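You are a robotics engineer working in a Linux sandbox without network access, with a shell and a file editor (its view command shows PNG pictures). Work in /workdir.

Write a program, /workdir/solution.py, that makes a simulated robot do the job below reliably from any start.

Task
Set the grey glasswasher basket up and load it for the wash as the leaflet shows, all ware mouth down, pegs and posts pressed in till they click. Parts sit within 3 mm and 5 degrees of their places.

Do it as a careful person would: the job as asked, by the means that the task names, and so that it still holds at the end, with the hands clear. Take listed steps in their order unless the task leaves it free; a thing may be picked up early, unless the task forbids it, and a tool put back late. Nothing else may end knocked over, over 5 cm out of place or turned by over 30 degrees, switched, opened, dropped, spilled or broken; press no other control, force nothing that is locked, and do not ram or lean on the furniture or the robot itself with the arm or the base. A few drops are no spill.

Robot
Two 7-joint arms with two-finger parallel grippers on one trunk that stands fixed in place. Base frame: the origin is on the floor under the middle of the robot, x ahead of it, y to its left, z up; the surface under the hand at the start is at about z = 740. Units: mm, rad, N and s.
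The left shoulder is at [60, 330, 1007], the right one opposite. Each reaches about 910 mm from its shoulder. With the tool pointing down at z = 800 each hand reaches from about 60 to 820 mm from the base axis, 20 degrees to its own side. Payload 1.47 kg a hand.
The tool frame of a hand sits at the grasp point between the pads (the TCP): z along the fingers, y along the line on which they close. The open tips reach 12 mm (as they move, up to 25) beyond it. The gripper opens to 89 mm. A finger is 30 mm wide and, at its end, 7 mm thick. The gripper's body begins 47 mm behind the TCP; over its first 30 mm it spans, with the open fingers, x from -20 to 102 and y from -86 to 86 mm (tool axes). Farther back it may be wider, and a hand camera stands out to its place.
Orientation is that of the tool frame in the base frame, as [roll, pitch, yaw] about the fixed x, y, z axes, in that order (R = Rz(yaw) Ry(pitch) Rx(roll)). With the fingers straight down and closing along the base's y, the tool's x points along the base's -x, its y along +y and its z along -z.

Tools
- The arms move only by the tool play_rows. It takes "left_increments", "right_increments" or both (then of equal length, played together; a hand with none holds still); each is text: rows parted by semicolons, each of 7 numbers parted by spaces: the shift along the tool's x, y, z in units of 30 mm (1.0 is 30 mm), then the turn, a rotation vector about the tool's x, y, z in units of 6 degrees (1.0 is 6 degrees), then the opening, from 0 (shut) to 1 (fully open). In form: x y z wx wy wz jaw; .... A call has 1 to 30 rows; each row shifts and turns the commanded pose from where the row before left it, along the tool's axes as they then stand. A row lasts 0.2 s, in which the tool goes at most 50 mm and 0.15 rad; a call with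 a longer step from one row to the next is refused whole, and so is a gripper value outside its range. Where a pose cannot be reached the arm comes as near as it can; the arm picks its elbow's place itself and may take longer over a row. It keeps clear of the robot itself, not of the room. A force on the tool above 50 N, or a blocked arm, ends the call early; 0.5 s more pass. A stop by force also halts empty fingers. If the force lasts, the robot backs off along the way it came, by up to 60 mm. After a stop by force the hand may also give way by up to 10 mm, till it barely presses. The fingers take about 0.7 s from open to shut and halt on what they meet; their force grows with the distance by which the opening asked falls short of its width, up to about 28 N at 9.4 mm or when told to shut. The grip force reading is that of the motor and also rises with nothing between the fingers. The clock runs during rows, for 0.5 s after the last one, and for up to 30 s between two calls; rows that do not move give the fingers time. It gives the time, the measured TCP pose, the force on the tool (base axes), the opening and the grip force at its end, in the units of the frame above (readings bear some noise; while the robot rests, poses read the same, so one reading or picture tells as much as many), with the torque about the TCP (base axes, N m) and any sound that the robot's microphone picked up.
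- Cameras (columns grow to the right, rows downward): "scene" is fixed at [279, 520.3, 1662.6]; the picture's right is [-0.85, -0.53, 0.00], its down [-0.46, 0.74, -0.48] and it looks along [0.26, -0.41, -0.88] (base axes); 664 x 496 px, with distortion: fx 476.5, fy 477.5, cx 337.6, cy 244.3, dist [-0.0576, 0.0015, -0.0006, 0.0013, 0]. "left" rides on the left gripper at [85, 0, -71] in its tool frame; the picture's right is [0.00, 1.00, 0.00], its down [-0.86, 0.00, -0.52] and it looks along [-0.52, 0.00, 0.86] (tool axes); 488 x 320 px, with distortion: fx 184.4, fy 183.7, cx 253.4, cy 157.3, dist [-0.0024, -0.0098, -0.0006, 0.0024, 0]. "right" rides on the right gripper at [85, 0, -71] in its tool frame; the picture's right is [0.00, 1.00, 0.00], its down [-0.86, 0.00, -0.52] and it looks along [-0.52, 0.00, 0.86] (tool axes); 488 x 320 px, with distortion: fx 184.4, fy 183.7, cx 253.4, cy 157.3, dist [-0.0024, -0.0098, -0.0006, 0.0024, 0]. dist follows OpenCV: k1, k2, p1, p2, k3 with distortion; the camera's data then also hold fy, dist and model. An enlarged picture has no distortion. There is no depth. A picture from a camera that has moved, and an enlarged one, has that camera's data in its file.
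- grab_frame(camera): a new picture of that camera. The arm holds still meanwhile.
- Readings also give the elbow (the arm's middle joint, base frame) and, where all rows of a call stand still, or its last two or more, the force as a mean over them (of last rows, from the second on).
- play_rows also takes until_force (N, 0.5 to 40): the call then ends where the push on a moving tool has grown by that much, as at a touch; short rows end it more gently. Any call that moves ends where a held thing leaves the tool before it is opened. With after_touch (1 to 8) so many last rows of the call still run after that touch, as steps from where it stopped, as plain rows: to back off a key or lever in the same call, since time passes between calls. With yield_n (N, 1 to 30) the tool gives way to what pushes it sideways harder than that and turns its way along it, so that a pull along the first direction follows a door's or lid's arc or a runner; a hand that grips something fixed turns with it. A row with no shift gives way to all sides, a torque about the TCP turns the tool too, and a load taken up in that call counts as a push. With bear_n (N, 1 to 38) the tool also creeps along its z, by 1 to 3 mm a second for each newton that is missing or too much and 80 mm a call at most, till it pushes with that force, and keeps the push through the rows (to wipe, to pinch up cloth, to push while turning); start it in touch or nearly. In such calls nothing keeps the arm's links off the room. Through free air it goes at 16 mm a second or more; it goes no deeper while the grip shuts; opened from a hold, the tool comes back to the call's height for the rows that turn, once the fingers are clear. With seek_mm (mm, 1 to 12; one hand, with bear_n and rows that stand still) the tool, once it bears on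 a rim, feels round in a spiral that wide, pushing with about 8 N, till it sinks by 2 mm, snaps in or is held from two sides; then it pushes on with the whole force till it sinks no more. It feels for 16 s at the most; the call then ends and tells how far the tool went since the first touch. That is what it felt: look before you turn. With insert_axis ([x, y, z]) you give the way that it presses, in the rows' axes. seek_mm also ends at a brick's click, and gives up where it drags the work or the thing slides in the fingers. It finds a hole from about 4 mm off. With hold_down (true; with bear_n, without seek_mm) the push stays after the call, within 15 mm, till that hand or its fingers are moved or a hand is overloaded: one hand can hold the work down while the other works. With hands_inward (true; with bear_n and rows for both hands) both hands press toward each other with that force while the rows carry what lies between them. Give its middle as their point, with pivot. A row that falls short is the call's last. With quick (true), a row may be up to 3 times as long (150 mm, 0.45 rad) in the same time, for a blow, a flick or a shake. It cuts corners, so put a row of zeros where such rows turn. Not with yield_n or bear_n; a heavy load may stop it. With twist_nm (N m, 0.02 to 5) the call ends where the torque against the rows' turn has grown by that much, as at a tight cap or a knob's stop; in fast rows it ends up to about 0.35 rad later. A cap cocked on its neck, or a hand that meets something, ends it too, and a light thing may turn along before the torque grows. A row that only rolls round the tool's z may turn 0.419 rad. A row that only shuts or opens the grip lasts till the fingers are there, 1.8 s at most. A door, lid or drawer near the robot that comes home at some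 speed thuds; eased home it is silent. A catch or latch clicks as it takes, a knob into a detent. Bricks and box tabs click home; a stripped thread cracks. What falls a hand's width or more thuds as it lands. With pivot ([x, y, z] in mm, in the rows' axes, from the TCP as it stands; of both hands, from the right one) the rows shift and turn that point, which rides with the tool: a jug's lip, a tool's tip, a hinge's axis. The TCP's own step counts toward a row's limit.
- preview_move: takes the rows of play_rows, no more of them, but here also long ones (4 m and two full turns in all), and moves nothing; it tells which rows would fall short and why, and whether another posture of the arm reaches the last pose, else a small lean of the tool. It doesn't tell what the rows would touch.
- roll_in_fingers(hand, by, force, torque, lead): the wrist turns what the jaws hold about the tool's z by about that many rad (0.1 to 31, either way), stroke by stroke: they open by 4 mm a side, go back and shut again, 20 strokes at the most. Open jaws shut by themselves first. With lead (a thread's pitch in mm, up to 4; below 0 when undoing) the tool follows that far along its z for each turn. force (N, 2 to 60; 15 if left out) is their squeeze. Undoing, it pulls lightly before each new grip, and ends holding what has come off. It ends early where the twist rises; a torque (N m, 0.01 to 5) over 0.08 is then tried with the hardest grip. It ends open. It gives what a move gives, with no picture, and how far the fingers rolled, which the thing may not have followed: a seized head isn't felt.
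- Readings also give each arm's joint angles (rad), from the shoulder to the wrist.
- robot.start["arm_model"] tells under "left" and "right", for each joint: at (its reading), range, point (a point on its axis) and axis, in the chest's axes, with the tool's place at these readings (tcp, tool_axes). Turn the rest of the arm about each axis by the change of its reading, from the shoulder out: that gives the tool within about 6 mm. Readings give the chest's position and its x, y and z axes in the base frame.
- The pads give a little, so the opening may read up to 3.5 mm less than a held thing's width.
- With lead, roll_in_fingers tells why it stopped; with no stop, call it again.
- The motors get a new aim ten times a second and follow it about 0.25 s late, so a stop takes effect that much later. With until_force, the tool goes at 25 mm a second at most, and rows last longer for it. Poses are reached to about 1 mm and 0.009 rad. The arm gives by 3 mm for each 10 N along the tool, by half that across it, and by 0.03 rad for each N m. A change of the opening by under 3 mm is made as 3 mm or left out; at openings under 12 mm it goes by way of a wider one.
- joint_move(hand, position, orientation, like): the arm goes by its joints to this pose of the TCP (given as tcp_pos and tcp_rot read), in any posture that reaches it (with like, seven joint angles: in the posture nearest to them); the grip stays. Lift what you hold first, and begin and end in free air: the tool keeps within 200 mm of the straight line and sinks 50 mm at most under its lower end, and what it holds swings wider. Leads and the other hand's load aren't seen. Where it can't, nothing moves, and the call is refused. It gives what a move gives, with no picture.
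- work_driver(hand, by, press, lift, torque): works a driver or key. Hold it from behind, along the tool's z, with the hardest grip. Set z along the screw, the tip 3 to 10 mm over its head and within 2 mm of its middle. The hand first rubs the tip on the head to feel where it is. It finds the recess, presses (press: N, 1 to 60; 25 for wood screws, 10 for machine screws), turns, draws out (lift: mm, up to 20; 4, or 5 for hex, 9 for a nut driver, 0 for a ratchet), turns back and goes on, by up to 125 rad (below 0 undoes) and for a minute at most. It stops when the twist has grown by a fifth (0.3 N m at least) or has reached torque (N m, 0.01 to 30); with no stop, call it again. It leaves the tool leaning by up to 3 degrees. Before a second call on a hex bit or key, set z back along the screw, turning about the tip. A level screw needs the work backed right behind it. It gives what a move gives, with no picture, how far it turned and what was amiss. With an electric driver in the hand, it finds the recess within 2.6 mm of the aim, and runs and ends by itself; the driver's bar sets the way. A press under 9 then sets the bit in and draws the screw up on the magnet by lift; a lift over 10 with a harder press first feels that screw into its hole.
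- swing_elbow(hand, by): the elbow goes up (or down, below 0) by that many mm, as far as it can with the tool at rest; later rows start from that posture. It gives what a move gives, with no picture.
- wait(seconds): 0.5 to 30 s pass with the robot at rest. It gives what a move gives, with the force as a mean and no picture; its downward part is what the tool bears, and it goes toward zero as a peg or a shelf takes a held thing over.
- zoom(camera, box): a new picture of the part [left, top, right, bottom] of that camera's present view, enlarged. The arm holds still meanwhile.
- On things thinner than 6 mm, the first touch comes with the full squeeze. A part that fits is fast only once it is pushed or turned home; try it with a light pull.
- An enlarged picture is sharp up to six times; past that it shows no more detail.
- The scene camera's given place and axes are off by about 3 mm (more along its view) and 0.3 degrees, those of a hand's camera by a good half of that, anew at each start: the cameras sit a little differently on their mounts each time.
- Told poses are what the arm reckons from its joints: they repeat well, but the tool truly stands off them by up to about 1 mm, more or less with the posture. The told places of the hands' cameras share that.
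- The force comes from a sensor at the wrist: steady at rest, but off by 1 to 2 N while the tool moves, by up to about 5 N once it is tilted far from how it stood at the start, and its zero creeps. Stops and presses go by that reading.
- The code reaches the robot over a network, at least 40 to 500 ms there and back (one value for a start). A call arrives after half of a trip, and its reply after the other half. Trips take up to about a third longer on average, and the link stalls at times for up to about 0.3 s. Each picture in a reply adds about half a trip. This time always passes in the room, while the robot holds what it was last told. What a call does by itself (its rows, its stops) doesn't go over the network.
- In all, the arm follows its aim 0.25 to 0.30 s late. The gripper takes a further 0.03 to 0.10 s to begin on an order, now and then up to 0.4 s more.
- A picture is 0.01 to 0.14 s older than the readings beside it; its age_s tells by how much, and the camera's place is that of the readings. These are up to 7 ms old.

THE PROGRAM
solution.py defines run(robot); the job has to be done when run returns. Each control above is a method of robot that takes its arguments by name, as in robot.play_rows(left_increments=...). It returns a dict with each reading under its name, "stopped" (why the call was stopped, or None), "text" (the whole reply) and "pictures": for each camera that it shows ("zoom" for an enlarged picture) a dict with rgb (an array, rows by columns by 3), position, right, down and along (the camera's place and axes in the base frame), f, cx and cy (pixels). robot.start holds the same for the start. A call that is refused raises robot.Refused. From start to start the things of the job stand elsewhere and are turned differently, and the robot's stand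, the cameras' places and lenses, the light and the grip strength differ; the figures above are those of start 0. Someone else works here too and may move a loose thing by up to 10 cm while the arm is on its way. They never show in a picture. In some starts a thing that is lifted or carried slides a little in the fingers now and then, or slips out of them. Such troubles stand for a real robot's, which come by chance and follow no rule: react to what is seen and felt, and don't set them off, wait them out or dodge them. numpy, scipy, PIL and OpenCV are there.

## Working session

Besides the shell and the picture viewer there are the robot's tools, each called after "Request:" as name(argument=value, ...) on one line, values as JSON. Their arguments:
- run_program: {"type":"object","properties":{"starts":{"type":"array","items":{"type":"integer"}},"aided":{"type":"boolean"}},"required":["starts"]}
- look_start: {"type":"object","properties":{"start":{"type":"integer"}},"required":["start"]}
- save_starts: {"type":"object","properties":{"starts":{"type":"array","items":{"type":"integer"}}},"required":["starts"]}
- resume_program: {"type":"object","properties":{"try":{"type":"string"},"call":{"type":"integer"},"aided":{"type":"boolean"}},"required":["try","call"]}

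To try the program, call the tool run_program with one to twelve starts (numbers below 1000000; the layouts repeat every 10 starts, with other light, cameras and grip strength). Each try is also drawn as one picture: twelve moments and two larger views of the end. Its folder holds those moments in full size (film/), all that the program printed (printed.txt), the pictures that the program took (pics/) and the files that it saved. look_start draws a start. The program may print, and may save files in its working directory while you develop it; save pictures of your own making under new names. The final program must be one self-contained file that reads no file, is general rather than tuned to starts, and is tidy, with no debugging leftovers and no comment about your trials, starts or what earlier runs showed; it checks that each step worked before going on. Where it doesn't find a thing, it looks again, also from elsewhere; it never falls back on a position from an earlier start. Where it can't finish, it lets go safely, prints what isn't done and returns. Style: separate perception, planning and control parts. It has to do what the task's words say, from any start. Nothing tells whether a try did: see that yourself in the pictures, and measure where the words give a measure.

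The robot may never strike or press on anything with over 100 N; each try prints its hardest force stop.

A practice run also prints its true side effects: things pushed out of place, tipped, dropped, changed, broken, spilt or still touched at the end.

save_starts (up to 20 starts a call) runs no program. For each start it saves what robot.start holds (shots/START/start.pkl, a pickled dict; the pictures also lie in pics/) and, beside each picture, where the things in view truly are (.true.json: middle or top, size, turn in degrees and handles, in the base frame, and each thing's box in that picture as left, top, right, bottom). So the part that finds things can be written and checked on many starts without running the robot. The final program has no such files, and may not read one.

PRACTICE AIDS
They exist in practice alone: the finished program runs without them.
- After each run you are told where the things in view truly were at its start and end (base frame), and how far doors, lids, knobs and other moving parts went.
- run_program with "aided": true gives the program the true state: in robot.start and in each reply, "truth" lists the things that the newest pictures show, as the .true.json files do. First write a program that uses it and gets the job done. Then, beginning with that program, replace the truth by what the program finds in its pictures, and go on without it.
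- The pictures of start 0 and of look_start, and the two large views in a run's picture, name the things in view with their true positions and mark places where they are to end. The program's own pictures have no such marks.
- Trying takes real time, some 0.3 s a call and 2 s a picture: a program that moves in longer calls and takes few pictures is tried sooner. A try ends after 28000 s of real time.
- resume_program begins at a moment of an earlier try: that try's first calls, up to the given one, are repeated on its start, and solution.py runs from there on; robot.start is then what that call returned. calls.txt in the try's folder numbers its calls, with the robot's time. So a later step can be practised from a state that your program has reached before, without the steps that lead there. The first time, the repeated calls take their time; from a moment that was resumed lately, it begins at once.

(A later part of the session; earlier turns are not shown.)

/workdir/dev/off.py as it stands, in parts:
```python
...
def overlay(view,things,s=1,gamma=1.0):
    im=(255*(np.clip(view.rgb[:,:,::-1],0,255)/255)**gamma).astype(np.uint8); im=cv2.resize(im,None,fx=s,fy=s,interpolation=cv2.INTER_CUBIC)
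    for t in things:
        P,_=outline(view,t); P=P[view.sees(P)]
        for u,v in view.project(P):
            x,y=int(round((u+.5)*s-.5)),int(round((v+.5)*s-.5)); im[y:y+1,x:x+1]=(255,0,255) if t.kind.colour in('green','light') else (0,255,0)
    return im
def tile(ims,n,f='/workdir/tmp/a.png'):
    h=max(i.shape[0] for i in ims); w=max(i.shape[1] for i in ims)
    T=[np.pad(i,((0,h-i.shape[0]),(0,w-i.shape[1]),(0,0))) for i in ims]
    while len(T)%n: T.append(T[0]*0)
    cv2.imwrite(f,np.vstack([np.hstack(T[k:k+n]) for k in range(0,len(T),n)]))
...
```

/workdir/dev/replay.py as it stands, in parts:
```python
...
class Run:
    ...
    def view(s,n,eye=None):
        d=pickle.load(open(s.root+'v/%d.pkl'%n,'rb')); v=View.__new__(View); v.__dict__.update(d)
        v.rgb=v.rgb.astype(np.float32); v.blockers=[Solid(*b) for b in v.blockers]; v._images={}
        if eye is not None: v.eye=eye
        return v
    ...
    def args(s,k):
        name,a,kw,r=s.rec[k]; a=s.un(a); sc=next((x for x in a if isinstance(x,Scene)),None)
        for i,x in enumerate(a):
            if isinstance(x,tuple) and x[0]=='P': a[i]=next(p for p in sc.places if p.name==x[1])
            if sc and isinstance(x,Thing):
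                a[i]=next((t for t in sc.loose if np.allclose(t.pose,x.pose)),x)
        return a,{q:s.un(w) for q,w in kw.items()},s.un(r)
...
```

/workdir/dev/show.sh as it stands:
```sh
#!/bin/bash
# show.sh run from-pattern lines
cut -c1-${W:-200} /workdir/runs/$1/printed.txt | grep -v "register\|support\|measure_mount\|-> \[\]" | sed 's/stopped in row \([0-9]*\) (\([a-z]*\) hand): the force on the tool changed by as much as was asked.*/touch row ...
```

```bash
cd /workdir && cat src/30_perception.py
```

```text
# =============================================================================
# Perception
# =============================================================================

HUES = {"red": (357, 13), "orange": (24, 13), "yellow": (45, 11), "green": (135, 45), "blue": (222, 25)}


def white_balance(pictures):
    """Channel gains that make the mostly grey room grey."""
    pixels = np.vstack([picture["rgb"][::3, ::3].reshape(-1, 3) for picture in pictures]).astype(float)
    pixels = pixels[(pixels.min(1) > 35) & (pixels.max(1) < 225)]
    if not len(pixels):
        return np.ones(3)
    return 1 / np.median(pixels / pixels.mean(1, keepdims=True), axis=0)


class View:
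    """A picture, the camera that took it, and the parts of the robot that were in its way."""

    def __init__(self, picture, gains=np.ones(3), mount_error=np.zeros(3), blockers=()):
        self.rgb = (picture["rgb"] * gains).astype(np.float32)
        self.axes = unit([picture[key] for key in ("right", "down", "along")])
        self.eye = np.asarray(picture["position"], float) + mount_error @ self.axes
        self.focal = np.array([picture["f"], picture.get("fy", picture["f"])])
        self.centre = np.array([picture["cx"], picture["cy"]])
        self.lens = picture.get("dist")
        self.size = np.array(self.rgb.shape[1::-1])
        self.blockers = list(blockers)
        self._images = {}

    def depth(self, points):
        return (points - self.eye) @ self.axes[2]

    def pixel_size(self, points):
        """Millimetres to a pixel at these points."""
        return np.maximum(self.depth(points), 1.0) / self.focal[0]

    def project(self, points):
        local = (points - self.eye) @ self.axes.T
        flat = np.clip(local[..., :2] / np.maximum(local[..., 2:], 1.0), -2, 2)
        if self.lens is not None:
            k1, k2, p1, p2, k3 = self.lens
            x, y = flat[..., 0], flat[..., 1]
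            r2 = np.minimum(x * x + y * y, 3.0)
            gain = 1 + r2 * (k1 + r2 * (k2 + r2 * k3))
            flat = np.stack([x * gain + 2 * p1 * x * y + p2 * (r2 + 2 * x * x),
                             y * gain + p1 * (r2 + 2 * y * y) + 2 * p2 * x * y], -1)
        return flat * self.focal + self.centre

    def sees(self, points, blockers=(), margin=0.0):
        """Which points lie in the picture and are not hidden by the robot or the given solids."""
        pixels = self.project(points)
        inside = (pixels > 2) & (pixels < self.size - 3)
        seen = (self.depth(points) > 20) & inside[..., 0] & inside[..., 1]
        if seen.any():
            points = points[seen]
            screens = near_line(self.blockers + list(blockers), self.eye, *bounding_ball(points))
            if screens:
                seen[seen] = ~np.any([solid.hides(self.eye, points, margin) for solid in screens], 0)
        return seen

    @staticmethod
    def sample(image, pixels):
        return ndimage.map_coordinates(image, [pixels[..., 1], pixels[..., 0]], order=1, mode="nearest")

    def _cached(self, key, make):
        if key not in self._images:
            self._images[key] = make()
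        return self._images[key]

    @cached_property
    def smooth(self):
        return cv2.GaussianBlur(self.rgb, (0, 0), 0.8)

    @cached_property
    def channels(self):
        return cv2.split(self.smooth)

    @cached_property
    def light(self):
        return np.log(self.smooth.mean(2) + 12)

    def likeness(self, colour):
        """An image that is high on things of this colour."""
        def make():
            if colour in ("light", "dark"):
                return self.light if colour == "light" else -self.light
            hue = cv2.cvtColor(self.smooth, cv2.COLOR_RGB2HSV)[..., 0]
            middle, width = HUES[colour]
            off = np.abs((hue - middle + 180) % 360 - 180) / width
            return self.saturation * np.clip((1.25 - off) * 2, 0, 1)
        return self._cached(("likeness", colour), make)

    @cached_property
    def saturation(self):
        top = self.smooth.max(2)
        return (top - self.smooth.min(2)) / (top + 10)

    def blobs(self, colour, width):
        """An image that is high on patches of this colour that are about so many pixels wide."""
        narrow, wide = (int(np.clip(share * width, 3, 400)) | 1 for share in (0.45, 2.4))

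        def make():
            image = self.likeness(colour)
            if colour == "dark":
                image = np.maximum(image, np.percentile(image, 30)) - np.maximum(self.saturation - 0.3, 0) * 2
            image = cv2.morphologyEx(image.astype(np.float32), cv2.MORPH_OPEN, np.ones((narrow, narrow), np.uint8))
            return cv2.morphologyEx(image, cv2.MORPH_TOPHAT, np.ones((wide, wide), np.uint8))
        return self._cached(("blobs", colour, wide), make)

    def mask(self, colour, pixel_size):
        """The pixels of this colour; dark means darker than what lies round a post."""
        def make():
            if colour != "dark":
                return self.likeness(colour) > 0.3
            span = int(np.clip(50 / pixel_size, 5, 400)) | 1
            grey = np.minimum(self.light, np.percentile(self.light, 70))
            around = cv2.morphologyEx(grey, cv2.MORPH_CLOSE, np.ones((span, span), np.uint8))
            return (around - self.light > 0.3) & (self.saturation < 0.45)
        return self._cached(("mask", colour), make)

    def inset(self, colour, points):
        """How many millimetres inside the coloured area each point appears; negative outside."""
        sizes = self.pixel_size(points)

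        def make():
            mask = self.mask(colour, float(np.median(sizes))).astype(np.uint8)
            mask = cv2.morphologyEx(mask, cv2.MORPH_CLOSE, np.ones((3, 3), np.uint8))
            return (cv2.distanceTransform(mask, cv2.DIST_L2, 5) - cv2.distanceTransform(1 - mask, cv2.DIST_L2, 5)
                    - (mask - np.float32(0.5)))
        return self.sample(self._cached(("inset", colour), make), self.project(points)) * sizes

    def from_above(self, image, xs, ys, z):
        """The image laid flat on a level plane, and where the plane is in sight."""
        points = lattice(xs, ys, [z]).reshape(len(xs), len(ys), 3)
        return self.sample(image, self.project(points)), self.sees(points)


# --- Fitting a shape to the edges in pictures --------------------------------

def outline(view, thing):
    """Points on the thing's visible edges, with their outward normals in the picture."""
    if thing.kind.marks is not None:
        points = carry(thing.pose, thing.kind.marks[0])
        outward = thing.kind.marks[1] @ thing.pose[:3, :3].T
        pixels = view.project(points)
        along = view.project(points + 0.1 * np.cross(thing.axis, outward)) - pixels
        normals = unit(along[:, ::-1] * (1, -1))
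        return points, normals * np.sign(((view.project(points + 0.1 * outward) - pixels) * normals).sum(1))[:, None]
    hulls = []
    for piece in thing.kind.pieces:
        corners = carry(thing.pose, piece)
        pixels = view.project(corners)
        order = cv2.convexHull(pixels.astype(np.float32), returnPoints=False)[:, 0]
        hulls.append((corners[order], pixels[order]))
    all_points, all_normals = [], []
    for corners, pixels in hulls:
        ways = np.roll(corners, -1, 0) - corners
        sides = np.roll(pixels, -1, 0) - pixels
        lengths = np.linalg.norm(sides, axis=1) * view.pixel_size(corners)
        spacing = np.clip(lengths.sum() / 150, 1.0, 2.0)
        ends = np.cumsum(lengths)
        places = np.arange(spacing / 2, ends[-1], spacing)
        side = np.searchsorted(ends, places)
        points = corners[side] + ways[side] * (1 - (ends[side] - places) / lengths[side])[:, None]
        normals = unit(sides[side, ::-1] * (1, -1))
        normals *= np.sign(((pixels[side] - pixels.mean(0)) * normals).sum(1))[:, None]
        probes = view.project(points) + normals * (0.7 / view.pixel_size(points))[:, None]
        keep = np.ones(len(points), bool)
        for _, other in hulls:
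            if other is not pixels:
                keep &= ~inside_hull(other, probes)
        all_points.append(points[keep])
        all_normals.append(normals[keep])
    return np.vstack(all_points), np.vstack(all_normals)


def inside_hull(hull, pixels):
    sides = np.roll(hull, -1, 0) - hull
    ways = pixels[:, None] - hull
    turns = sides[:, 0] * ways[..., 1] - sides[:, 1] * ways[..., 0]
    return (turns >= 0).all(1) | (turns <= 0).all(1)


def find_edges(view, thing, reach, blockers):
    """Look across the outline for the true edges.

    Returns the outline points in sight, their normals, how far outside of each
    the edge lies (mm), and how clear it is (0 to 1).
    """
    points, normals = outline(view, thing)
    seen = view.sees(points, blockers, 0.3)
    points, normals = points[seen], normals[seen]
    if not len(points):
        return points, normals, np.zeros(0), np.zeros(0)
    sizes = view.pixel_size(points)
    span = max(reach / np.median(sizes), 2.0)
    stride = max(0.5, span / 24)
    lag = max(1, round(1.0 / stride))
    steps = np.arange(-np.ceil(span / stride) - lag, np.ceil(span / stride) + lag + 1) * stride
    pixels = view.project(points)[:, None] + normals[:, None] * steps[:, None]

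    def drop(image):
        profile = view.sample(image, pixels)
        return profile[:, :-2 * lag] - profile[:, 2 * lag:]

    colour = thing.kind.colour
    slope = drop(view.likeness(colour))
    if colour in HUES:
        slope = slope + 0.4 * np.abs(drop(view.light)) * (slope > 0.01)
    else:
        slope = np.maximum(slope, -0.4 * slope)
    steps = steps[lag:-lag]
    each = np.arange(len(points))
    best = (slope * (1 - 0.4 * (steps / steps[-1]) ** 2)).argmax(1)
    clear = np.clip((slope[each, best] - 0.02) / 0.06, 0, 1) * (best > 0) * (best < len(steps) - 1)
    # Blur leaves an edge in place only in the plain colour values, so these give its exact place.
    change = np.stack([drop(channel) for channel in view.channels], -1)
    change = (change * unit(change[each, best])[:, None]).sum(-1)
    best = (change * (np.abs(steps - steps[best, None]) <= max(1.6, stride))).argmax(1)
    weights = np.maximum(change - 0.6 * change[each, best, None], 0)
    weights *= np.abs(steps - steps[best, None]) <= max(1.6, stride)
    return points, normals, (weights * steps).sum(1) / np.maximum(weights.sum(1), 1e-9) * sizes, clear


SURE = 0.65         # the share of an outline that has to be found for a thing to count as seen
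LOOSE = (20, 20, 20, 0.5, 0.5, 0.5)
LEVEL = (20, 20, 20, 1e-4, 1e-4, 0.5)
UPRIGHT = (20, 20, 2, 1e-4, 1e-4, 0.5)


def fit(thing, views, freedom=LOOSE, frame=np.eye(3), reaches=(4, 3, 2, 1.2, 0.8), blockers=()):
    """Move a thing till its outline lies on the edges in all views.

    `freedom` tells how far it may be off in shift and turn along the axes of
    `frame`. The score of the result is the share of its outline found.
    """
    pivot, pose = thing.middle, thing.pose
    stiffness, gone = np.diag(1 / np.square(freedom)), np.zeros(6)
    for reach in reaches:
        rows, targets, weights, scales = [], [], [], []
        for view in views:
            points, normals, offsets, clear = find_edges(view, Thing(thing.kind, pose), reach, blockers)
            if not len(points):
                continue
            pixels, sizes = view.project(points), view.pixel_size(points)
            slopes = np.column_stack([((view.project(points + 0.1 * axis) - pixels) * normals).sum(1)
                                      for axis in np.eye(3)]) * (10 * sizes[:, None])
            rows.append(np.hstack([slopes @ frame, np.cross(points - pivot, slopes) @ frame]))
            targets.append(offsets)
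            weights.append(clear * min(1.0, 120 / len(points)) / (0.6 + 4 * sizes ** 2))
            scales.append(np.maximum(reach / 3, 0.7 * sizes))
        if not rows:
            return Thing(thing.kind, pose, 0.0)
        rows, targets, weights, scales = map(np.concatenate, (rows, targets, weights, scales))
        step = np.zeros(6)
        for widen in (3, 1.5, 1, 1):
            robust = weights / (1 + ((rows @ step - targets) / (widen * scales)) ** 2) ** 2
            step = np.linalg.solve(rows.T * robust @ rows + stiffness, rows.T * robust @ targets - stiffness @ gone)
        spin = turn(frame @ step[3:])
        pose = make_pose(pivot + frame @ step[:3] + spin @ (pose[:3, 3] - pivot), spin @ pose[:3, :3])
        pivot, gone = pivot + frame @ step[:3], gone + step
    result = Thing(thing.kind, pose)
    result.score = support(result, views, blockers)
    return result


def support(thing, views, blockers=()):
    """The share of the outline in sight that has a clear edge close by."""
    found, total = 0.0, 0
    for view in views:
        points, _, offsets, clear = find_edges(view, thing, 2.5, blockers)
        found += (clear * (np.abs(offsets) < 0.8 + 0.6 * view.pixel_size(points))).sum()
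        total += len(points)
    return found / max(total, 25)


SHIFT_ONLY = (10, 10, 10, 1e-5, 1e-5, 1e-5)


def measure_mount(view, tool):
    """How far the camera stands off its told place, in its own axes, judged by the open fingers."""
    told = OPEN_FINGERS.at(tool)
    view.blockers = []
    seen = fit(told, [view], SHIFT_ONLY, reaches=(4, 3, 2, 1.2, 0.8, 0.6))
    return view.axes @ (told.pose - seen.pose)[:3, 3] if seen.score > 0.75 else None


def register(view, landmark, blockers):
    """Shift the view so that it agrees with the landmark; tells whether the landmark is there."""
    seen = fit(landmark, [view], (2, 2, 0.7, 1e-5, 1e-5, 1e-5), view.axes.T, (3, 2, 1.2, 0.8), blockers)
    shift = (landmark.pose - seen.pose)[:3, 3]
    if seen.score < 0.55 or np.linalg.norm(shift) > 3.5:
        return False
    view.eye = view.eye + shift
    return True


def find_in_hand(guess, tool, views, blockers):
    """A held thing, which may have slid or swung between the pads; None if it can't be made out."""
    pads = tool @ make_pose(Z * 12)
    best = Thing(guess.kind, guess.pose, 0.0)
    for swing, aside, along in itertools.product((0, -0.2, 0.2, -0.45, 0.45), (0, -8, 8), (0, 8, -8, 16)):
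        start = guess.at(pads @ make_pose((aside, 0, along), turn(Y * swing)) @ inverse(pads))
        seen = fit(start, views, (8, 1.5, 8, 0.05, 0.3, 0.05), tool[:3, :3], (5, 4, 3, 2, 1.2, 0.8), blockers)
        best = max(best, seen, key=lambda thing: thing.score)
        if best.score > SURE:
            return best
    return best if best.score > 0.5 else None


# --- Finding things without a guess ------------------------------------------

def match_marks(kind, views, xs, ys, heights, yaws, step=2.0):
    """Search level planes for the light rims of the basket or the holder."""
    points, outward = kind.marks
    half = int(np.abs(points[:, :2]).max() * 1.5 / step) + 2
    xs, ys = (np.arange(low - half * step, high + half * step, step) for low, high in (xs, ys))
    best = (-np.inf, None)
    for z in heights:
        total, count = np.zeros((len(xs), len(ys)), np.float32), 1e-3
        for view in views:
            flat, seen = view.from_above(view.light, xs, ys, z + points[:, 2].max())
            ridges = cv2.morphologyEx(flat, cv2.MORPH_TOPHAT, np.ones((5, 5), np.uint8))
            total, count = total + np.minimum(ridges, 0.4) * seen, count + seen
        ridges = (total / count).astype(np.float32)
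        for yaw in yaws:
            template = np.zeros((2 * half + 1, 2 * half + 1), np.float32)
            for inset, weight in ((2.3, 1), (-2.5, -1)):
                cells = np.rint((points - inset * outward) @ turn(Z * yaw).T / step).astype(int) + half
                np.add.at(template, (cells[:, 0], cells[:, 1]), weight / len(points))
            response = cv2.matchTemplate(ridges, template, cv2.TM_CCORR)
            i, j = np.unravel_index(response.argmax(), response.shape)
            if response[i, j] > best[0]:
                best = (response[i, j], make_pose((xs[i + half], ys[j + half], z), turn(Z * yaw)))
    return Thing(kind, best[1])


def find_dividers(kind, views, xs, ys, top):
    """Dividers that stand with their upper edge at the given height, best first."""
    xs, ys = np.arange(*xs, 1.5), np.arange(*ys, 1.5)
    votes = np.ones((len(xs), len(ys)))
    counts = np.zeros_like(votes)
    for view in views:
        flat, seen = view.from_above(view.likeness(kind.colour), xs, ys, top - 1)
        votes = np.where(seen, np.minimum(votes, flat), votes)
        counts += seen
    mask = cv2.dilate(((votes > 0.2) & (counts > 0)).astype(np.uint8), np.ones((5, 5), np.uint8))
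    labels, count = ndimage.label(mask)
    length = 2 * kind.solids[0].half[0]
    found = []
    for label in range(1, count + 1):
        cells = np.argwhere(labels == label)
        points = np.column_stack([xs[cells[:, 0]], ys[cells[:, 1]]])
        middle, size, angle = cv2.minAreaRect(points.astype(np.float32))
        if not (0.7 * length < max(size) < 1.3 * length and min(size) < 45):
            continue
        axes = turn(Z * (angle + (90 if size[1] > size[0] else 0)) * DEG)
        guesses = [Thing(kind, make_pose(np.array([*middle, top]) + axes[:, 1] * aside, axes))
                   for aside in np.arange(-min(size) / 2, min(size) / 2 + 1, 4)]
        found.append(max((fit(guess, views, (20, 20, 1, 0.01, 0.005, 0.5), axes, (6, 4, 2, 1.2))
                          for guess in guesses), key=lambda thing: thing.score))
    return sorted((thing for thing in found if thing.score > 0.45), key=lambda thing: -thing.score)


def holder_under(dividers, views):
    """The holder, from the dividers that stand in it: the long ones in its first two pairs of clips."""
    guesses = []
    for divider in dividers:
        axes = turn(Z * (yaw_of(divider.pose) % np.pi - np.pi / 2))
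        for x in (0, 50) if divider.kind is LONG_DIVIDER else (100, 150):
            guesses.append(make_pose(divider.pose[:3, 3] - Z * DIVIDER_HEIGHT - x * axes[:, 0], axes))
    blockers = [solid for divider in dividers for solid in divider.solids]
    agreed = max(guesses, key=lambda pose: sum(pose_gap(pose, other)[0] < 12 for other in guesses))
    return fit(Thing(HOLDER, agreed), views, (3, 3, 0.1, 1e-4, 1e-4, 0.01), reaches=(3, 2, 1.5), blockers=blockers)


def spine(kind):
    """Heights and radii of a row of balls that fill a round thing."""
    length, stem_radius = kind.stem or (0, 0)
    heights = np.linspace(0, kind.height, 9)[1:-1]
    radii = np.minimum(kind.radius_at(heights), np.minimum(heights, kind.height - heights))
    if length:
        heights = np.r_[-length * 0.8, -length * 0.45, heights]
        radii = np.r_[length * 0.2, stem_radius, radii]
    return heights, radii


def spread_directions(tilts, spacing):
    """Unit vectors at the given angles from the vertical."""
    return np.vstack([circle(np.sin(tilt), max(1, int(2 * np.pi * np.sin(tilt) / spacing)), np.cos(tilt))
                      for tilt in np.multiply(tilts, DEG)])


LYING_OR_STANDING = spread_directions([0, 70, 90, 110, 180], 10 * DEG)
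ANY_DIRECTION = spread_directions(range(0, 181, 15), 17 * DEG)


def misfit(kind, views, points, radii, blockers=()):
    """How far balls at these points stick out of the kind's colour, and how many views see them."""
    total, count = np.zeros(points.shape[:-1]), np.zeros(points.shape[:-1])
    for view in views:
        seen = view.sees(points, blockers)
        out = np.clip(radii - view.inset(kind.colour, points), 0, 1.2 * kind.radius) / kind.radius
        total, count = total + seen * out ** 2, count + seen
    return np.where(count > 0, total / np.maximum(count, 1), 0.15), count


def coloured_share(thing, views, blockers=()):
    """How much of the thing's length shows its colour; the stem, which look-alikes lack, counts most."""
    heights, _ = spine(thing.kind)
    points = thing.pose[:3, 3] + heights[:, None] * thing.axis
    weights = np.array([view.sees(points, blockers) for view in views]) * np.where(heights < 0, 2, 1)
    inside = np.array([view.inset(thing.kind.colour, points) > -0.5 * view.pixel_size(points) for view in views])
    return (weights * inside).sum() / max(weights.sum(), 1)


def blob_strength(views, colour, width, points, blockers=()):
    """How plainly the views agree on a patch of this colour and width at the points, and how many see them."""
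    strengths = np.full((len(views), len(points)), np.inf)
    for strength, view in zip(strengths, views):
        seen = view.sees(points, blockers)
        if seen.any():
            image = view.blobs(colour, width / np.median(view.pixel_size(points[seen])))
            strength[seen] = view.sample(image, view.project(points[seen]))
    count = np.isfinite(strengths).sum(0)
    weakest = np.sort(strengths, 0)[:2]
    weakest = np.where(np.isfinite(weakest), weakest, 0).mean(0)
    return np.where(count > 0, weakest, 0), count


def find_round(kind, views, xs, ys, heights, directions, freedom=LOOSE, tries=8, blockers=(), taken=()):
    """Pegs, posts or ware with their middles in the given ranges and outside the taken solids, best first."""
    step = kind.radius / 4
    seeds = lattice(np.arange(*xs, step), np.arange(*ys, step), heights)
    seeds = seeds[np.any([view.inset(kind.colour, seeds) > 0.3 * kind.radius for view in views], 0)]
    seeds = seeds[clearance(seeds, taken) > 0.3 * kind.radius]
    if not len(seeds):
        return []
    along, radii = spine(kind)
    strength = blob_strength(views, kind.colour, 2 * kind.radius, seeds, blockers)[0]
    strength *= np.clip(1 - 2 * misfit(kind, views, seeds, radii.max(), blockers)[0], 0, 1)
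    seeds = seeds[np.argsort(-strength)[:(strength > 0.08).sum()]]
    slides = kind.height / 2 + np.linspace(-1, 1, 11) * (kind.height / 2 - 0.6 * kind.radius)
    reaches = np.array([4, 3, 2, 1.2, 0.8]) * (kind.radius / 10) ** 0.6
    found = []
    for _ in range(tries):
        if not len(seeds):
            break
        gaps = np.linalg.norm(seeds[:, :2] - seeds[0, :2], axis=1)
        nearby = seeds[gaps < 2.5 * step][:8]
        origins = (nearby[:, None, None] - slides[:, None, None] * directions).reshape(-1, 3)
        axes = np.tile(directions, (len(nearby) * len(slides), 1))
        middles = origins[:, 2] + axes[:, 2] * kind.height / 2
        keep = (middles > min(heights) - 2) & (middles < max(heights) + 2)
        origins, axes = origins[keep], axes[keep]
        costs = misfit(kind, views, origins[:, None] + along[:, None] * axes[:, None], radii, blockers)[0].mean(1)
        trials = []
        while len(trials) < 4 and costs.min() < 0.2:
            k = costs.argmin()
            trials.append(fit(Thing(kind, make_pose(origins[k], axes_along(axes[k]))), views, freedom,
                              reaches=reaches, blockers=blockers))
            trials[-1].score *= coloured_share(trials[-1], views, blockers)
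            costs[(axes @ axes[k] > 0.85) & (np.linalg.norm(origins - origins[k], axis=1) < kind.radius)] = np.inf
        best = max(trials, key=lambda thing: thing.score, default=None)
        spent = gaps < kind.radius
        if best is not None and best.score > 0.4:
            spent |= clearance(seeds, best.solids) < 0.3 * kind.radius
            found.append(best)
        seeds = seeds[~spent]
    return without_overlaps(found)


def find_leaflet(views, xs, ys, table):
    """The leaflet as a leaning slab, from the bright edge along its foot."""
    xs, ys = np.arange(*xs, 3.0), np.arange(*ys, 3.0)
    total, count = 0, 0
    for view in views:
        flat, seen = view.from_above(view.light, xs, ys, table)
        seen = seen[:-4] & seen[4:]
        total, count = total + seen * (flat[4:] - flat[:-4] > 0.3), count + seen
    cells = np.argwhere(total > 0.6 * count)
    points = np.column_stack([xs[cells[:, 0]] + 6, ys[cells[:, 1]], np.full(len(cells), table)])
    best = (200, None)
    for yaw in np.arange(-25, 25.1, 1.0) * DEG:
        local = points @ turn(Z * yaw)
        counts, edges = np.histogram(local[:, 0], np.arange(0, 1500, 3))
        counts = np.convolve(counts, np.ones(3), "same")
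        if counts.max() > best[0]:
            ahead = edges[counts.argmax()] + 1.5
            aside = np.sort(local[np.abs(local[:, 0] - ahead) < 5, 1])
            dense = aside[:-40][aside[40:] - aside[:-40] < 60]
            if len(dense):
                best = (counts.max(), make_pose(turn(Z * yaw) @ (ahead, dense[0], table), turn(Z * yaw)))
    if best[1] is None:
        return []
    return [Solid.box((-3, 60), (-8, 600), (0, 310)).at(best[1] @ make_pose(axes=turn(Y * LEAFLET_LEAN)))]


def find_canisters(views, xs, ys, table):
    """The space taken by the canisters beside the work and by what stands behind them, from the blue cap."""
    spots = lattice(np.arange(*xs, 3.0), np.arange(*ys, 3.0), [table + CANISTER_HEIGHT])
    insets = np.array([np.where(view.sees(spots), view.inset("blue", spots), np.inf) for view in views]).min(0)
    insets[np.isinf(insets)] = 0
    if insets.max() < 9:
        return []
    cap = make_pose(spots[insets.argmax()] - Z * CANISTER_HEIGHT)
    return [Solid.box((-42, 42), (-400, 48), (0, CANISTER_HEIGHT)).at(cap),
            Solid.box((115, 400), (-400, 0), (0, 300)).at(cap)]


def without_overlaps(things):
    """The best-scoring things that do not stand in each other."""
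    kept = []
    for thing in sorted(things, key=lambda thing: -thing.score):
        core = thing.pose[:3, 3] + spine(thing.kind)[0][:, None] * thing.axis
        if all(clearance(core, other.solids).min() > 0.3 * thing.kind.radius for other in kept):
            kept.append(thing)
    return kept
```

```bash
cd /workdir && dev/show.sh 016_start31 "plan_pick" 45
```

```text
[ 70 #44] plan_pick r35 far long divider -> [0.33 <G p[0. 0. 4.6] z[ 0. -0. -1.] w3.0/19.0 c0.14>] (2s)
[ 70 #44] plan_pick r36 far long divider -> [1.28 <G p[65.4 -0. 4. ] z[-0.21 0. -0.98] w3.0/19.0 c1.08>] (2s)
[ 70 #44] > pick <long divider [ 534.6 -282.6 794. ] ax[-0. -0. 1.] yaw89.8 s0.95> [v23 v24] <G p[0. 0. 4.6] z[ 0. -0. -1.] w3.0/19.0 c0.14> right
[ 80 #47] fit r37 [v23 v24 v25] -> <long divider [ 534.8 -282.6 794.1] ax[-0.01 -0. 1. ] yaw89.9 s0.97> 
[ 85 #49] feel right [ 0.24 0.02 -30. ] 4 -> 30.00 of 30.0 f4 F=[ 0.1 -0.1 -0.1] q=[-0.66 0.4 0.77 2.2 -0.44 0.69 -1.16] (3s)
[ 86 #50] take right -> None w=2.7 F=[0.3 0.1 0.1] (8s)
[ 88 #51] feel right [ 0. 0. 24.] 4 -> 24.20 of 24.0 f20 F=[ 0. -0.2 -0.5] q=[-0.73 0.35 0.85 2.19 -0.39 0.74 -1.19] (5s)
[ 88 #51] plan_place r39 far long divider -> [0.14 <T [589.6 1.1 798.8] z[-0. -0. -1.] x[-0. 1. -0.]>] 
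[ 88 #51] > seat right far long divider <T [589.6 1.1 798.8] z[-0. -0. -1.] x[-0. 1. -0.]>
[ 99 #53] ~ play_rows left hand out of reach, approached as far as the arm can: row 27 (row 27: the arm would meet the other arm; short by 6.0 mm and 0.035 rad)
far long divider: the left hand did not get there
[ 102 #55] ~ play_rows left hand out of reach, approached as far as the arm can: row 5 (row 5: the arm would meet the other arm; short by 5.0 mm and 0.0 rad)
[ 103 #56] ~ play_rows left hand out of reach, approached as far as the arm can: row 1 (row 1: the arm would meet the other arm; short by 16.0 mm and 0.105 rad)
[ 103 #57] ~ play_rows left hand out of reach, approached as far as the arm can: row 1 (row 1: the arm would meet the other arm; short by 4.0 mm and 0.0 rad)
[ 103 #57] feel left [-47.11 -16.76 25. ] 8 5 -> -0.03 of 55.9 f8 F=[-0.1 0.3 -0.4] q=[ 0.78 0.39 0.58 1.93 -1.11 1.47 -1.48] 
[ 117 #60] feel left [ 2.63 49.93 25. ] 8 5 -> 56.73 of 55.9 f8 F=[ 0.1 0. -0.1] q=[-0.1 0.27 -0.32 1.67 0.09 1.21 -0.45] (5s)
[ 117 #60] plan_place r40 far long divider -> [0.14 <T [589.6 1.1 798.8] z[-0. -0. -1.] x[-0. 1. -0.]>] 
[ 117 #60] > seat right far long divider <T [589.6 1.1 798.8] z[-0. -0. -1.] x[-0. 1. -0.]>
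[ 129 #63] ~ play_rows left hand out of reach, approached as far as the arm can: row 27 (row 27: the arm would meet the other arm; short by 4.0 mm and 0.017 rad)
far long divider: the left hand did not get there
[ 132 #65] ~ play_rows left hand out of reach, approached as far as the arm can: row 5 (row 5: the arm would meet the other arm; short by 6.0 mm and 0.0 rad)
[ 133 #66] ~ play_rows left hand out of reach, approached as far as the arm can: row 1 (row 1: the arm would meet the other arm; short by 16.0 mm and 0.105 rad)
[ 134 #67] ~ play_rows left hand out of reach, approached as far as the arm can: row 1 (row 1: the arm would meet the other arm; short by 4.0 mm and 0.0 rad)
[ 134 #67] feel left [-47.16 -16.61 25. ] 8 5 -> 0.00 of 55.9 f8 F=[-0.2 0.2 -0.4] q=[ 0.79 0.38 0.57 1.93 -1.11 1.46 -1.5 ] (2s)
[ 148 #70] feel left [ 2.5 49.94 25. ] 8 5 -> 56.99 of 55.9 f8 F=[ 0.2 -0.1 0.1] q=[-0.1 0.27 -0.33 1.68 0.1 1.21 -0.46] (6s)
[ 148 #70] plan_place r41 far long divider -> [0.14 <T [589.6 1.1 798.8] z[-0. -0. -1.] x[-0. 1. -0.]>] 
[ 148 #70] > seat right far long divider <T [589.6 1.1 798.8] z[-0. -0. -1.] x[-0. 1. -0.]>
[ 160 #73] ~ play_rows left hand out of reach, approached as far as the arm can: row 27 (row 27: the arm would meet the other arm; short by 4.0 mm and 0.017 rad)
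far long divider: the left hand did not get there
[ 163 #75] ~ play_rows left hand out of reach, approached as far as the arm can: row 5 (row 5: the arm would meet the other arm; short by 5.0 mm and 0.0 rad)
[ 164 #76] ~ play_rows left hand out of reach, approached as far as the arm can: row 1 (row 1: the arm would meet the other arm; short by 16.0 mm and 0.105 rad)
[ 165 #77] ~ play_rows left hand out of reach, approached as far as the arm can: row 1 (row 1: the arm would meet the other arm; short by 5.0 mm and 0.0 rad)
[ 165 #77] feel left [-47.01 -17.02 25. ] 8 5 -> 0.00 of 55.9 f8 F=[ 0.2 0.4 -0.5] q=[ 0.76 0.4 0.6 1.92 -1.12 1.47 -1.49] (2s)
[ 178 #80] feel left [ 2.52 49.94 25. ] 8 5 -> 56.15 of 55.9 f8 F=[ 0.3 -0.2 -0.1] q=[-0.13 0.26 -0.29 1.68 0.08 1.21 -0.44] (6s)
[ 178 #80] plan_place r42 far long divider -> [0.14 <T [589.6 1.1 798.8] z[-0. -0. -1.] x[-0. 1. -0.]>] 
[ 178 #80] > seat right far long divider <T [589.6 1.1 798.8] z[-0. -0. -1.] x[-0. 1. -0.]>
[ 191 #83] ~ play_rows left hand out of reach, approached as far as the arm can: row 27 (row 27: the arm would meet the other arm; short by 4.0 mm and 0.017 rad)
far long divider: the left hand did not get there
[ 194 #85] ~ play_rows left hand out of reach, approached as far as the arm can: row 5 (row 5: the arm would meet the other arm; short by 6.0 mm and 0.0 rad)
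[ 195 #86] ~ play_rows left hand out of reach, approached as far as the arm can: row 1 (row 1: the arm would meet the other arm; short by 16.0 mm and 0.105 rad)
[ 195 #87] ~ play_rows left hand out of reach, approached as far as the arm can: row 1 (row 1: the arm would meet the other arm; short by 4.0 mm and 0.0 rad)
[ 195 #87] feel left [-47.06 -16.9 25. ] 8 5 -> -0.04 of 55.9 f8 F=[-0.3 0.5 -0.7] q=[ 0.74 0.41 0.63 1.92 -1.13 1.49 -1.49] (2s)
[ 209 #90] feel left [ 2.57 49.93 25. ] 8 5 -> 56.74 of 55.9 f8 F=[ 0.1 -0.1 0.1] q=[-0.15 0.27 -0.27 1.67 0.07 1.21 -0.44] (7s)
[ 209 #90] plan_place r43 far long divider -> [0.14 <T [589.6 1.1 798.8] z[-0. -0. -1.] x[-0. 1. -0.]>] 
[ 209 #90] > seat right far long divider <T [589.6 1.1 798.8] z[-0. -0. -1.] x[-0. 1. -0.]>
```

```bash
cd /workdir && grep -n "preview" dev/*.py | head; for s in 30 33 38 39 32 35; do echo == $s; grep -h "measure middle\|measure right\|measure left [gra]" runs/016_start$s/printed.txt | grep -v "cross" | sed 's/  */ /g' | cut -c1-130 | head -12; done
```

```text
dev/e3.py:14:    r=robot.preview_move(right_increments='5 0 0 0 0 0 1;10 0 0 0 0 0 1'); print(r)
dev/e3.py:15:    r=robot.preview_move(right_increments='0 0 0 0 0 20 1;0 0 0 0 0 20 1'); print(r)
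dev/e3.py:16:    r=robot.preview_move(right_increments='0 0 1 0 0 0 1'); print(r)
== 30
== 33
== 38
== 39
== 32
== 35
```

```bash
cd /workdir && for s in 30 33 38 39 32 35; do echo == $s; grep -h " measure .*ERR" runs/016_start$s/printed.txt | grep "beaker\|glass" | sed 's/  */ /g; s/-> None//' | cut -c1-130 | head -11; done
```

```text
== 30
[ 808 #403] measure right red beaker [left right]  ERR [ 1.69 0.02 -0.12] 1.6mm 0.4deg s0.68 clicks 3 
[ 867 #431] measure middle red beaker [left right]  ERR [ 1.66 0.99 -0.1 ] 1.7mm 0.4deg s0.59 clicks 3 
[ 916 #458] measure left red beaker [left right]  ERR [ 1.94 -0.45 -0.28] 1.3mm 1.3deg s0.71 clicks 3 
[ 967 #486] measure right green glass [left right]  ERR [1.78 0.73 0.07] 2.1mm 0.2deg s0.72 clicks 3 
[ 1027 #527] measure middle green glass [left right]  ERR [-1.86 -2.88 -0.48] 3.5mm 1.3deg s0.68 clicks 3 
[ 1346 #752] measure left green glass [left right]  ERR [ 1.53 -0.74 -0.2 ] 2.9mm 1.7deg s0.61 clicks 3 (2s)
== 33
[ 1330 #514] measure right red beaker [right left]  ERR [ 1.57 -1.19 0.05] 1.9mm 0.8deg s0.56 clicks 3 (2s)
[ 1393 #547] measure middle red beaker [left right]  ERR [ 0.17 -2. -0.72] 2.2mm 0.2deg s0.58 clicks 3 (2s)
[ 1913 #823] measure left red beaker [left right]  ERR [ 1.29 -2.11 -0.76] 3.1mm 0.7deg s0.74 clicks 3 
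[ 3021 #1403] measure right green glass [left right]  ERR [-3.14 -0.23 -0.86] 2.0mm 2.1deg s0.76 clicks 3 (2s)
[ 3080 #1436] measure middle green glass [left right]  ERR [ 0.47 -1.77 -1.86] 2.7mm 0.6deg s0.89 clicks 3 (2s)
== 38
[ 679 #368] measure right red beaker [left right]  ERR [ 0.5 1.5 -0.01] 1.3mm 0.6deg s0.69 clicks 3 
[ 731 #401] measure middle red beaker [left right]  ERR [-0.41 1.28 0.21] 1.5mm 0.2deg s0.75 clicks 3 
[ 780 #429] measure left red beaker [left right]  ERR [-0.76 -0.71 0.46] 1.0mm 0.4deg s0.78 clicks 3 
[ 831 #457] measure right green glass [left right]  ERR [0.72 0.06 0.04] 1.1mm 0.6deg s0.71 clicks 3 
[ 888 #496] measure middle green glass [left right]  ERR [-0.53 -3.18 -0.18] 3.4mm 0.3deg s0.73 clicks 3 
[ 1170 #705] measure left green glass [left right]  ERR [ 1.02 0.15 -0.4 ] 1.7mm 2.1deg s0.63 clicks 3 
[ 1225 #743] measure right amber glass [left right]  ERR [-0.74 -1.5 0.02] 1.7mm 0.3deg s0.83 clicks 3 
[ 1278 #769] measure middle amber glass [left right]  ERR [ 0.14 -0.12 0.32] 0.5mm 0.2deg s0.85 clicks 3 
[ 1330 #798] measure left amber glass [left right]  ERR [-0.29 1.96 -0.81] 1.5mm 1.3deg s0.72 clicks 3 (2s)
== 39
[ 1185 #479] measure right red beaker [left right]  ERR [-0.03 0.79 -0.81] 0.8mm 1.3deg s0.56 clicks 3 (2s)
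[ 1256 #520] measure middle red beaker [left right]  ERR [7.1 0.68 4.11] 8.1mm 1.3deg s0.53 clicks 3 (2s)
[ 1840 #830] measure left red beaker [left right]  ERR [ 0.89 0.26 -0.05] 0.6mm 0.5deg s0.73 clicks 3 (2s)
[ 1914 #869] measure right green glass [left right]  ERR [-1.49 -0.92 0.19] 1.6mm 1.2deg s0.68 clicks 3 
[ 1972 #903] measure middle green glass [left right]  ERR [ 0.43 -2.98 0. ] 3.4mm 0.7deg s0.58 clicks 3 (2s)
[ 2496 #1198] measure right amber glass [left right]  ERR [-0.32 -0.34 -0.2 ] 0.6mm 1.1deg s0.86 clicks 3 (2s)
[ 2552 #1226] measure middle amber glass [left right]  ERR [-0.58 0.11 -0.58] 0.7mm 0.4deg s0.88 clicks 3 (2s)
[ 2623 #1264] measure left amber glass [left right]  ERR [ 1.78 0.26 -0.16] 2.0mm 1.8deg s0.76 clicks 3 (2s)
== 32
[ 1882 #657] measure right red beaker [right left]  ERR [ 0.76 1.36 -0.17] 1.3mm 0.4deg s0.70 clicks 1 (2s)
[ 1947 #696] measure middle red beaker [left right]  ERR [ 0.14 0.23 -0.48] 0.5mm 0.5deg s0.75 clicks 1 (2s)
[ 2001 #721] measure left red beaker [left right]  ERR [ 0.57 0.25 -0.36] 0.6mm 0.2deg s0.78 clicks 1 (2s)
[ 2061 #754] measure right green glass [left right]  ERR [ 0.37 -1.66 0.17] 2.1mm 0.6deg s0.72 clicks 1 (2s)
[ 2116 #782] measure middle green glass [left right]  ERR [0.66 0.64 0.01] 0.9mm 0.6deg s0.71 clicks 1 
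[ 2176 #815] measure left green glass [left right]  ERR [-1.11 -1.66 -0.32] 1.8mm 1.6deg s0.78 clicks 1 (2s)
[ 2236 #843] measure right amber glass [left right]  ERR [ 0.62 -0.35 -0.16] 1.2mm 0.8deg s0.78 clicks 1 (2s)
[ 2295 #876] measure middle amber glass [left right]  ERR [ 2.64 -0. -0.06] 3.2mm 1.0deg s0.83 clicks 1 (2s)
[ 2749 #1018] measure left amber glass [right left]  ERR [-0.6 0.85 -0.72] 1.2mm 0.8deg s0.77 clicks 1 (2s)
== 35
[ 701 #375] measure right red beaker [left right]  ERR [ 0.75 -1.28 -0.01] 1.5mm 0.1deg s0.63 clicks 3 
[ 750 #401] measure middle red beaker [left right]  ERR [ 0.58 -0.28 -0.17] 0.6mm 0.1deg s0.58 clicks 3 
[ 798 #429] measure left red beaker [left right]  ERR [ 0.81 -1.45 -0.13] 1.5mm 0.2deg s0.70 clicks 3 
[ 843 #452] measure right green glass [left right]  ERR [ 0.16 -0.26 -0.5 ] 0.7mm 0.2deg s0.74 clicks 3 
[ 900 #491] measure middle green glass [left right]  ERR [ 0.24 -2.4 -0.5 ] 2.4mm 0.5deg s0.75 clicks 3 
[ 1384 #647] measure left green glass [left right]  ERR [-0.06 -1.04 -0.23] 1.3mm 0.4deg s0.72 clicks 3 
[ 1446 #676] measure right amber glass [left right]  ERR [-0.21 -1.01 -0.02] 1.0mm 0.5deg s0.92 clicks 3 
[ 1497 #704] measure middle amber glass [left right]  ERR [ 0.43 0.16 -1.06] 1.1mm 0.6deg s0.68 clicks 3 
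[ 1548 #736] measure left amber glass [left right]  ERR [-0.2 -0.62 -0.15] 0.8mm 0.3deg s0.81 clicks 3 
```

```bash
cd /workdir && ls runs | tail -15; ls -la runs/016_start38 | head -20; tail -5 runs/016_start38/printed.txt | cut -c1-600; dev/show.sh 016_start38 "plan_pick.*middle green" 42
```

```text
013_start4
013_start5
013_start9
014_start5
015_start5
016_start30
016_start31
016_start32
016_start33
016_start34
016_start35
016_start36
016_start37
016_start38
016_start39
total 7244
drwxr-xr-x  3 agent agent    4096 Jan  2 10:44 .
drwxr-xr-x 49 agent agent    4096 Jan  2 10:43 ..
-rw-r--r--  1 agent agent   31730 Jan  1  1970 calls.txt
-rw-r--r--  1 agent agent 1477224 Jan  1  1970 film.png
-rw-r--r--  1 agent agent  113981 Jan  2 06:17 printed.txt
-rw-r--r--  1 agent agent 3442171 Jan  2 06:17 rec.pkl
-rw-r--r--  1 agent agent  110464 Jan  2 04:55 solution.py
-rw-r--r--  1 agent agent 1929945 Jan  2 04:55 start.pkl
-rw-r--r--  1 agent agent  279696 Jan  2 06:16 states.pkl
drwxr-xr-x  2 agent agent   12288 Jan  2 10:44 v
[ 3000 #1462]     ~ play_rows stops so far: 10
[ 3005 #1463]    ~ play_rows stops so far: 10
not done: the middle green glass
not done: the near right post
real 4908 s
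[ 843 #463] plan_pick r260 middle green glass -> [10.00 <G p[-14. -16.7 78.6] z[ 0.45 0.54 -0.71] w58.0/71.0 c1.56>] (4s)
[ 843 #463] plan_pick r261 middle green glass -> [0.00 <G p[ 0. 0. 78.8] z[ 0. -0. -1.] w49.6/61.6 c0.00>] (3s)
[ 843 #463] > pick <green glass [596.6 360.3 743.1] ax[0. 0. 1.] yaw1.0 s1.00> [v151 v152] <G p[ 0. 0. 78.8] z[ 0. -0. -1.] w49.6/61.6 c0.00> left
[ 851 #466] fit r262 [v151 v152 v153] -> <green glass [596.8 360.3 743.4] ax[-0. 0. 1.] yaw0.8 s0.98> 
[ 858 #470] feel left [ 0.07 -0.09 -30. ] 4 -> 29.30 of 30.0 f4 F=[ 0. -1.1 -0.7] q=[-0.91 0.65 0.96 1.92 -0.67 0.92 0.4 ] (4s)
[ 859 #471] take left -> None w=49.1 F=[ 0.1 -1.1 -0.7] (12s)
[ 861 #472] feel left [ 0. 0. 24.] 4 -> 24.30 of 24.0 f20 F=[ 0.1 -1. -1.6] q=[-0.95 0.61 1.02 1.91 -0.64 0.97 0.38] (4s)
[ 861 #472] plan_place r264 middle green glass -> [0.00 <T [606. 151.2 826.9] z[ 0.01 -0. -1. ] x[ 0.96 -0.26 0.01]>] 
[ 861 #472] > seat left middle green glass <T [606. 151.2 826.9] z[ 0.01 -0. -1. ] x[ 0.96 -0.26 0.01]>
[ 869 #476] find_in_hand r267 [v154 v155] -> <green glass [607.1 153.5 814.1] ax[-0.02 -0. 1. ] yaw-15.2 s0.72> 
[ 872 #481] find_in_hand r270 [v156 v157] -> <green glass [606.7 152.3 802.1] ax[ 0. -0.01 1. ] yaw-15.2 s0.70> 
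[ 875 #486] find_in_hand r273 [v158 v159] -> <green glass [604.8 151.5 802.4] ax[ 0. -0.01 1. ] yaw-15.3 s0.71> 
[ 878 #491] find_in_hand r276 [v160 v161] -> <green glass [605.3 151.2 803. ] ax[0.01 0. 1. ] yaw-15.4 s0.72> 
[ 885 #492] ~ play_rows touch row 29
[ 885 #492] feel left [ -0. -0. -57.67] 5 -> 54.60 of 57.7 f5 F=[ 0.4 -0.9 -0.6] q=[-0.47 0.79 0.98 1.72 -0.72 1.04 0.49] (14s)
[ 888 #496] fit r279 [v162 v163] -> <green glass [605.1 148.2 748.1] ax[ 0. -0.01 1. ] yaw-14.7 s0.73> 
[ 888 #496] measure middle green glass [left right] -> None ERR [-0.53 -3.18 -0.18] 3.4mm 0.3deg s0.73 clicks 3 
middle green glass: it sits 3.4 mm and 0 degrees off
[ 888 #496] > inspect <green glass [605.1 148.2 748.1] ax[ 0. -0.01 1. ] yaw-14.7 s2.00>
[ 898 #502] fit r280 [v164 v165] -> <green glass [604. 148. 746.6] ax[ 0.01 -0. 1. ] yaw-15.6 s0.70> 
[ 898 #502] plan_pick r281 middle green glass -> [7.76 <G p[-1.6 -9.1 80.1] z[ 0.09 0.49 -0.87] w58.0/71.0 c0.26>] (6s)
[ 898 #502] plan_pick r282 middle green glass -> [7.44 <G p[ 5.9 7.1 80.1] z[-0.32 -0.38 -0.87] w58.0/71.0 c0.41>] (11s)
[ 898 #502] > pick <green glass [604. 148. 746.6] ax[ 0.01 -0. 1. ] yaw-15.6 s0.70> [v164 v165] <G p[ 5.9 7.1 80.1] z[-0.32 -0.38 -0.87] w58.0/71.0 c0.41> left
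[ 920 #505] fit r283 [v164 v165 v166] -> <green glass [604.2 147.9 747.1] ax[ 0.01 -0.01 1. ] yaw-15.5 s0.60> 
middle green glass: the green glass is no longer where it was
[ 920 #505] > look_round <green glass [604. 148. 746.6] ax[ 0.01 -0. 1. ] yaw-15.6 s0.70>
[ 930 #512] find_round r286 green glass [v167 v168 v169] [ 12.85 282.85] 9 -> [<green glass [591.8 144.5 747.6] ax[0.19 0.05 0.98] yaw-3.0 s0.53>] 
[ 930 #512] > inspect <green glass [694.1 443.5 744.5] ax[-0. -0. 1.] yaw-1.4 s1.00>
[ 936 #516] fit r289 [v170 v171] -> <green glass [692. 443.7 742.6] ax[ 0.01 -0. 1. ] yaw1.3 s0.88> 
[ 936 #516] plan_pick r290 middle green glass -> [inf None] (2s)
[ 936 #516] plan_pick r291 middle green glass -> [0.00 <G p[ 0. 0. 78.8] z[ 0. -0. -1.] w49.6/61.6 c0.00>] (2s)
[ 936 #516] > pick <green glass [692. 443.7 742.6] ax[ 0.01 -0. 1. ] yaw1.3 s0.88> [v170 v171] <G p[ 0. 0. 78.8] z[ 0. -0. -1.] w49.6/61.6 c0.00> left
[ 944 #519] fit r292 [v170 v171 v172] -> <green glass [692.2 443.2 743.8] ax[0. 0. 1.] yaw1.3 s0.91> 
[ 951 #523] feel left [ -0.07 -0.07 -30. ] 4 -> 30.60 of 30.0 f4 F=[-0.3 -0.8 -0.6] q=[-0.73 0.95 0.86 1.35 -0.74 1.18 0.22] (4s)
[ 952 #524] take left -> None w=49.1 F=[-0.2 -0.8 -0.7] (10s)
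[ 954 #525] feel left [ 0. 0. 24.] 4 -> 24.50 of 24.0 f20 F=[-0.1 -0.7 -1.9] q=[-0.75 0.93 0.91 1.33 -0.73 1.24 0.22] (3s)
[ 954 #525] plan_place r294 middle green glass -> [0.00 <T [605.5 150.7 827.1] z[-0. 0. -1.] x[ 1. -0. -0.]>] 
[ 954 #525] > seat left middle green glass <T [605.5 150.7 827.1] z[-0. 0. -1.] x[ 1. -0. -0.]>
[ 963 #529] find_in_hand r297 [v173 v174] -> <green glass [605.5 148.6 819.4] ax[0.02 0.05 1. ] yaw-0.7 s0.79> 
[ 966 #534] find_in_hand r300 [v175 v176] -> <green glass [605.9 151.2 802.7] ax[-0.01 0.01 1. ] yaw-1.6 s0.72> 
[ 968 #535] ~ play_rows touch row 4
[ 968 #535] feel left [ -0. -0. -57.42] 5 -> 2.60 of 57.4 f5 F=[ 0.3 -1.1 -1.1] q=[-0.47 0.69 1.02 1.7 -0.7 1.15 0.77] (4s)
```

```bash
cd /workdir && sed -n 490,497p runs/016_start38/calls.txt | cut -c1-300; cat > tmp/t1.py <<'E'
import sys; sys.path.insert(0,'/workdir/dev')
from replay import *
r=Run('016_start38')
for n in range(156,164):
    v=r.view(n); print(n,v.tool[:3,3],v.tool[:3,2],v.opening,v.eye)
ims=[]
for k in (276,279):
    a,kw,res=r.args(k)
    views=a[2] if k==276 else a[1]
    for v in views: ims.append(overlay(v,[res],1))
print([i.shape for i in ims]); tile(ims,2)
E
python tmp/t1.py
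```

```text
490 877.9 s zoom
491 878.0 s zoom
492 884.9 s play_rows
493 885.9 s play_rows
494 887.7 s play_rows
495 887.8 s zoom
496 887.9 s zoom
497 891.9 s play_rows
156 [608.2 150.1 880.1] [-0.01 -0.01 -1.  ] 49.1 [691.75 128.81 952.13]
157 [630.6  18.7 980.6] [-0.02  0.61 -0.79] 88.4 [682.6  -78.1  993.99]
158 [606.6 150.2 880.8] [-0.01 -0.02 -1.  ] 49.1 [690.25 128.51 951.93]
159 [630.5  18.7 980.6] [-0.02  0.61 -0.79] 88.4 [682.6  -78.   994.09]
160 [607.1 150.2 881.3] [-0.01 -0.03 -1.  ] 49.1 [690.75 130.43 953.32]
161 [630.6  18.7 980.6] [-0.02  0.61 -0.79] 88.4 [682.6  -78.1  993.99]
162 [606.9 149.4 881.9] [-0.01 -0.02 -1.  ] 59.6 [690.25 129.32 954.12]
163 [630.6  18.7 980.6] [-0.02  0.61 -0.79] 88.4 [682.6  -78.1  993.99]
[(321, 488, 3), (321, 488, 3), (321, 488, 3), (321, 488, 3)]
```

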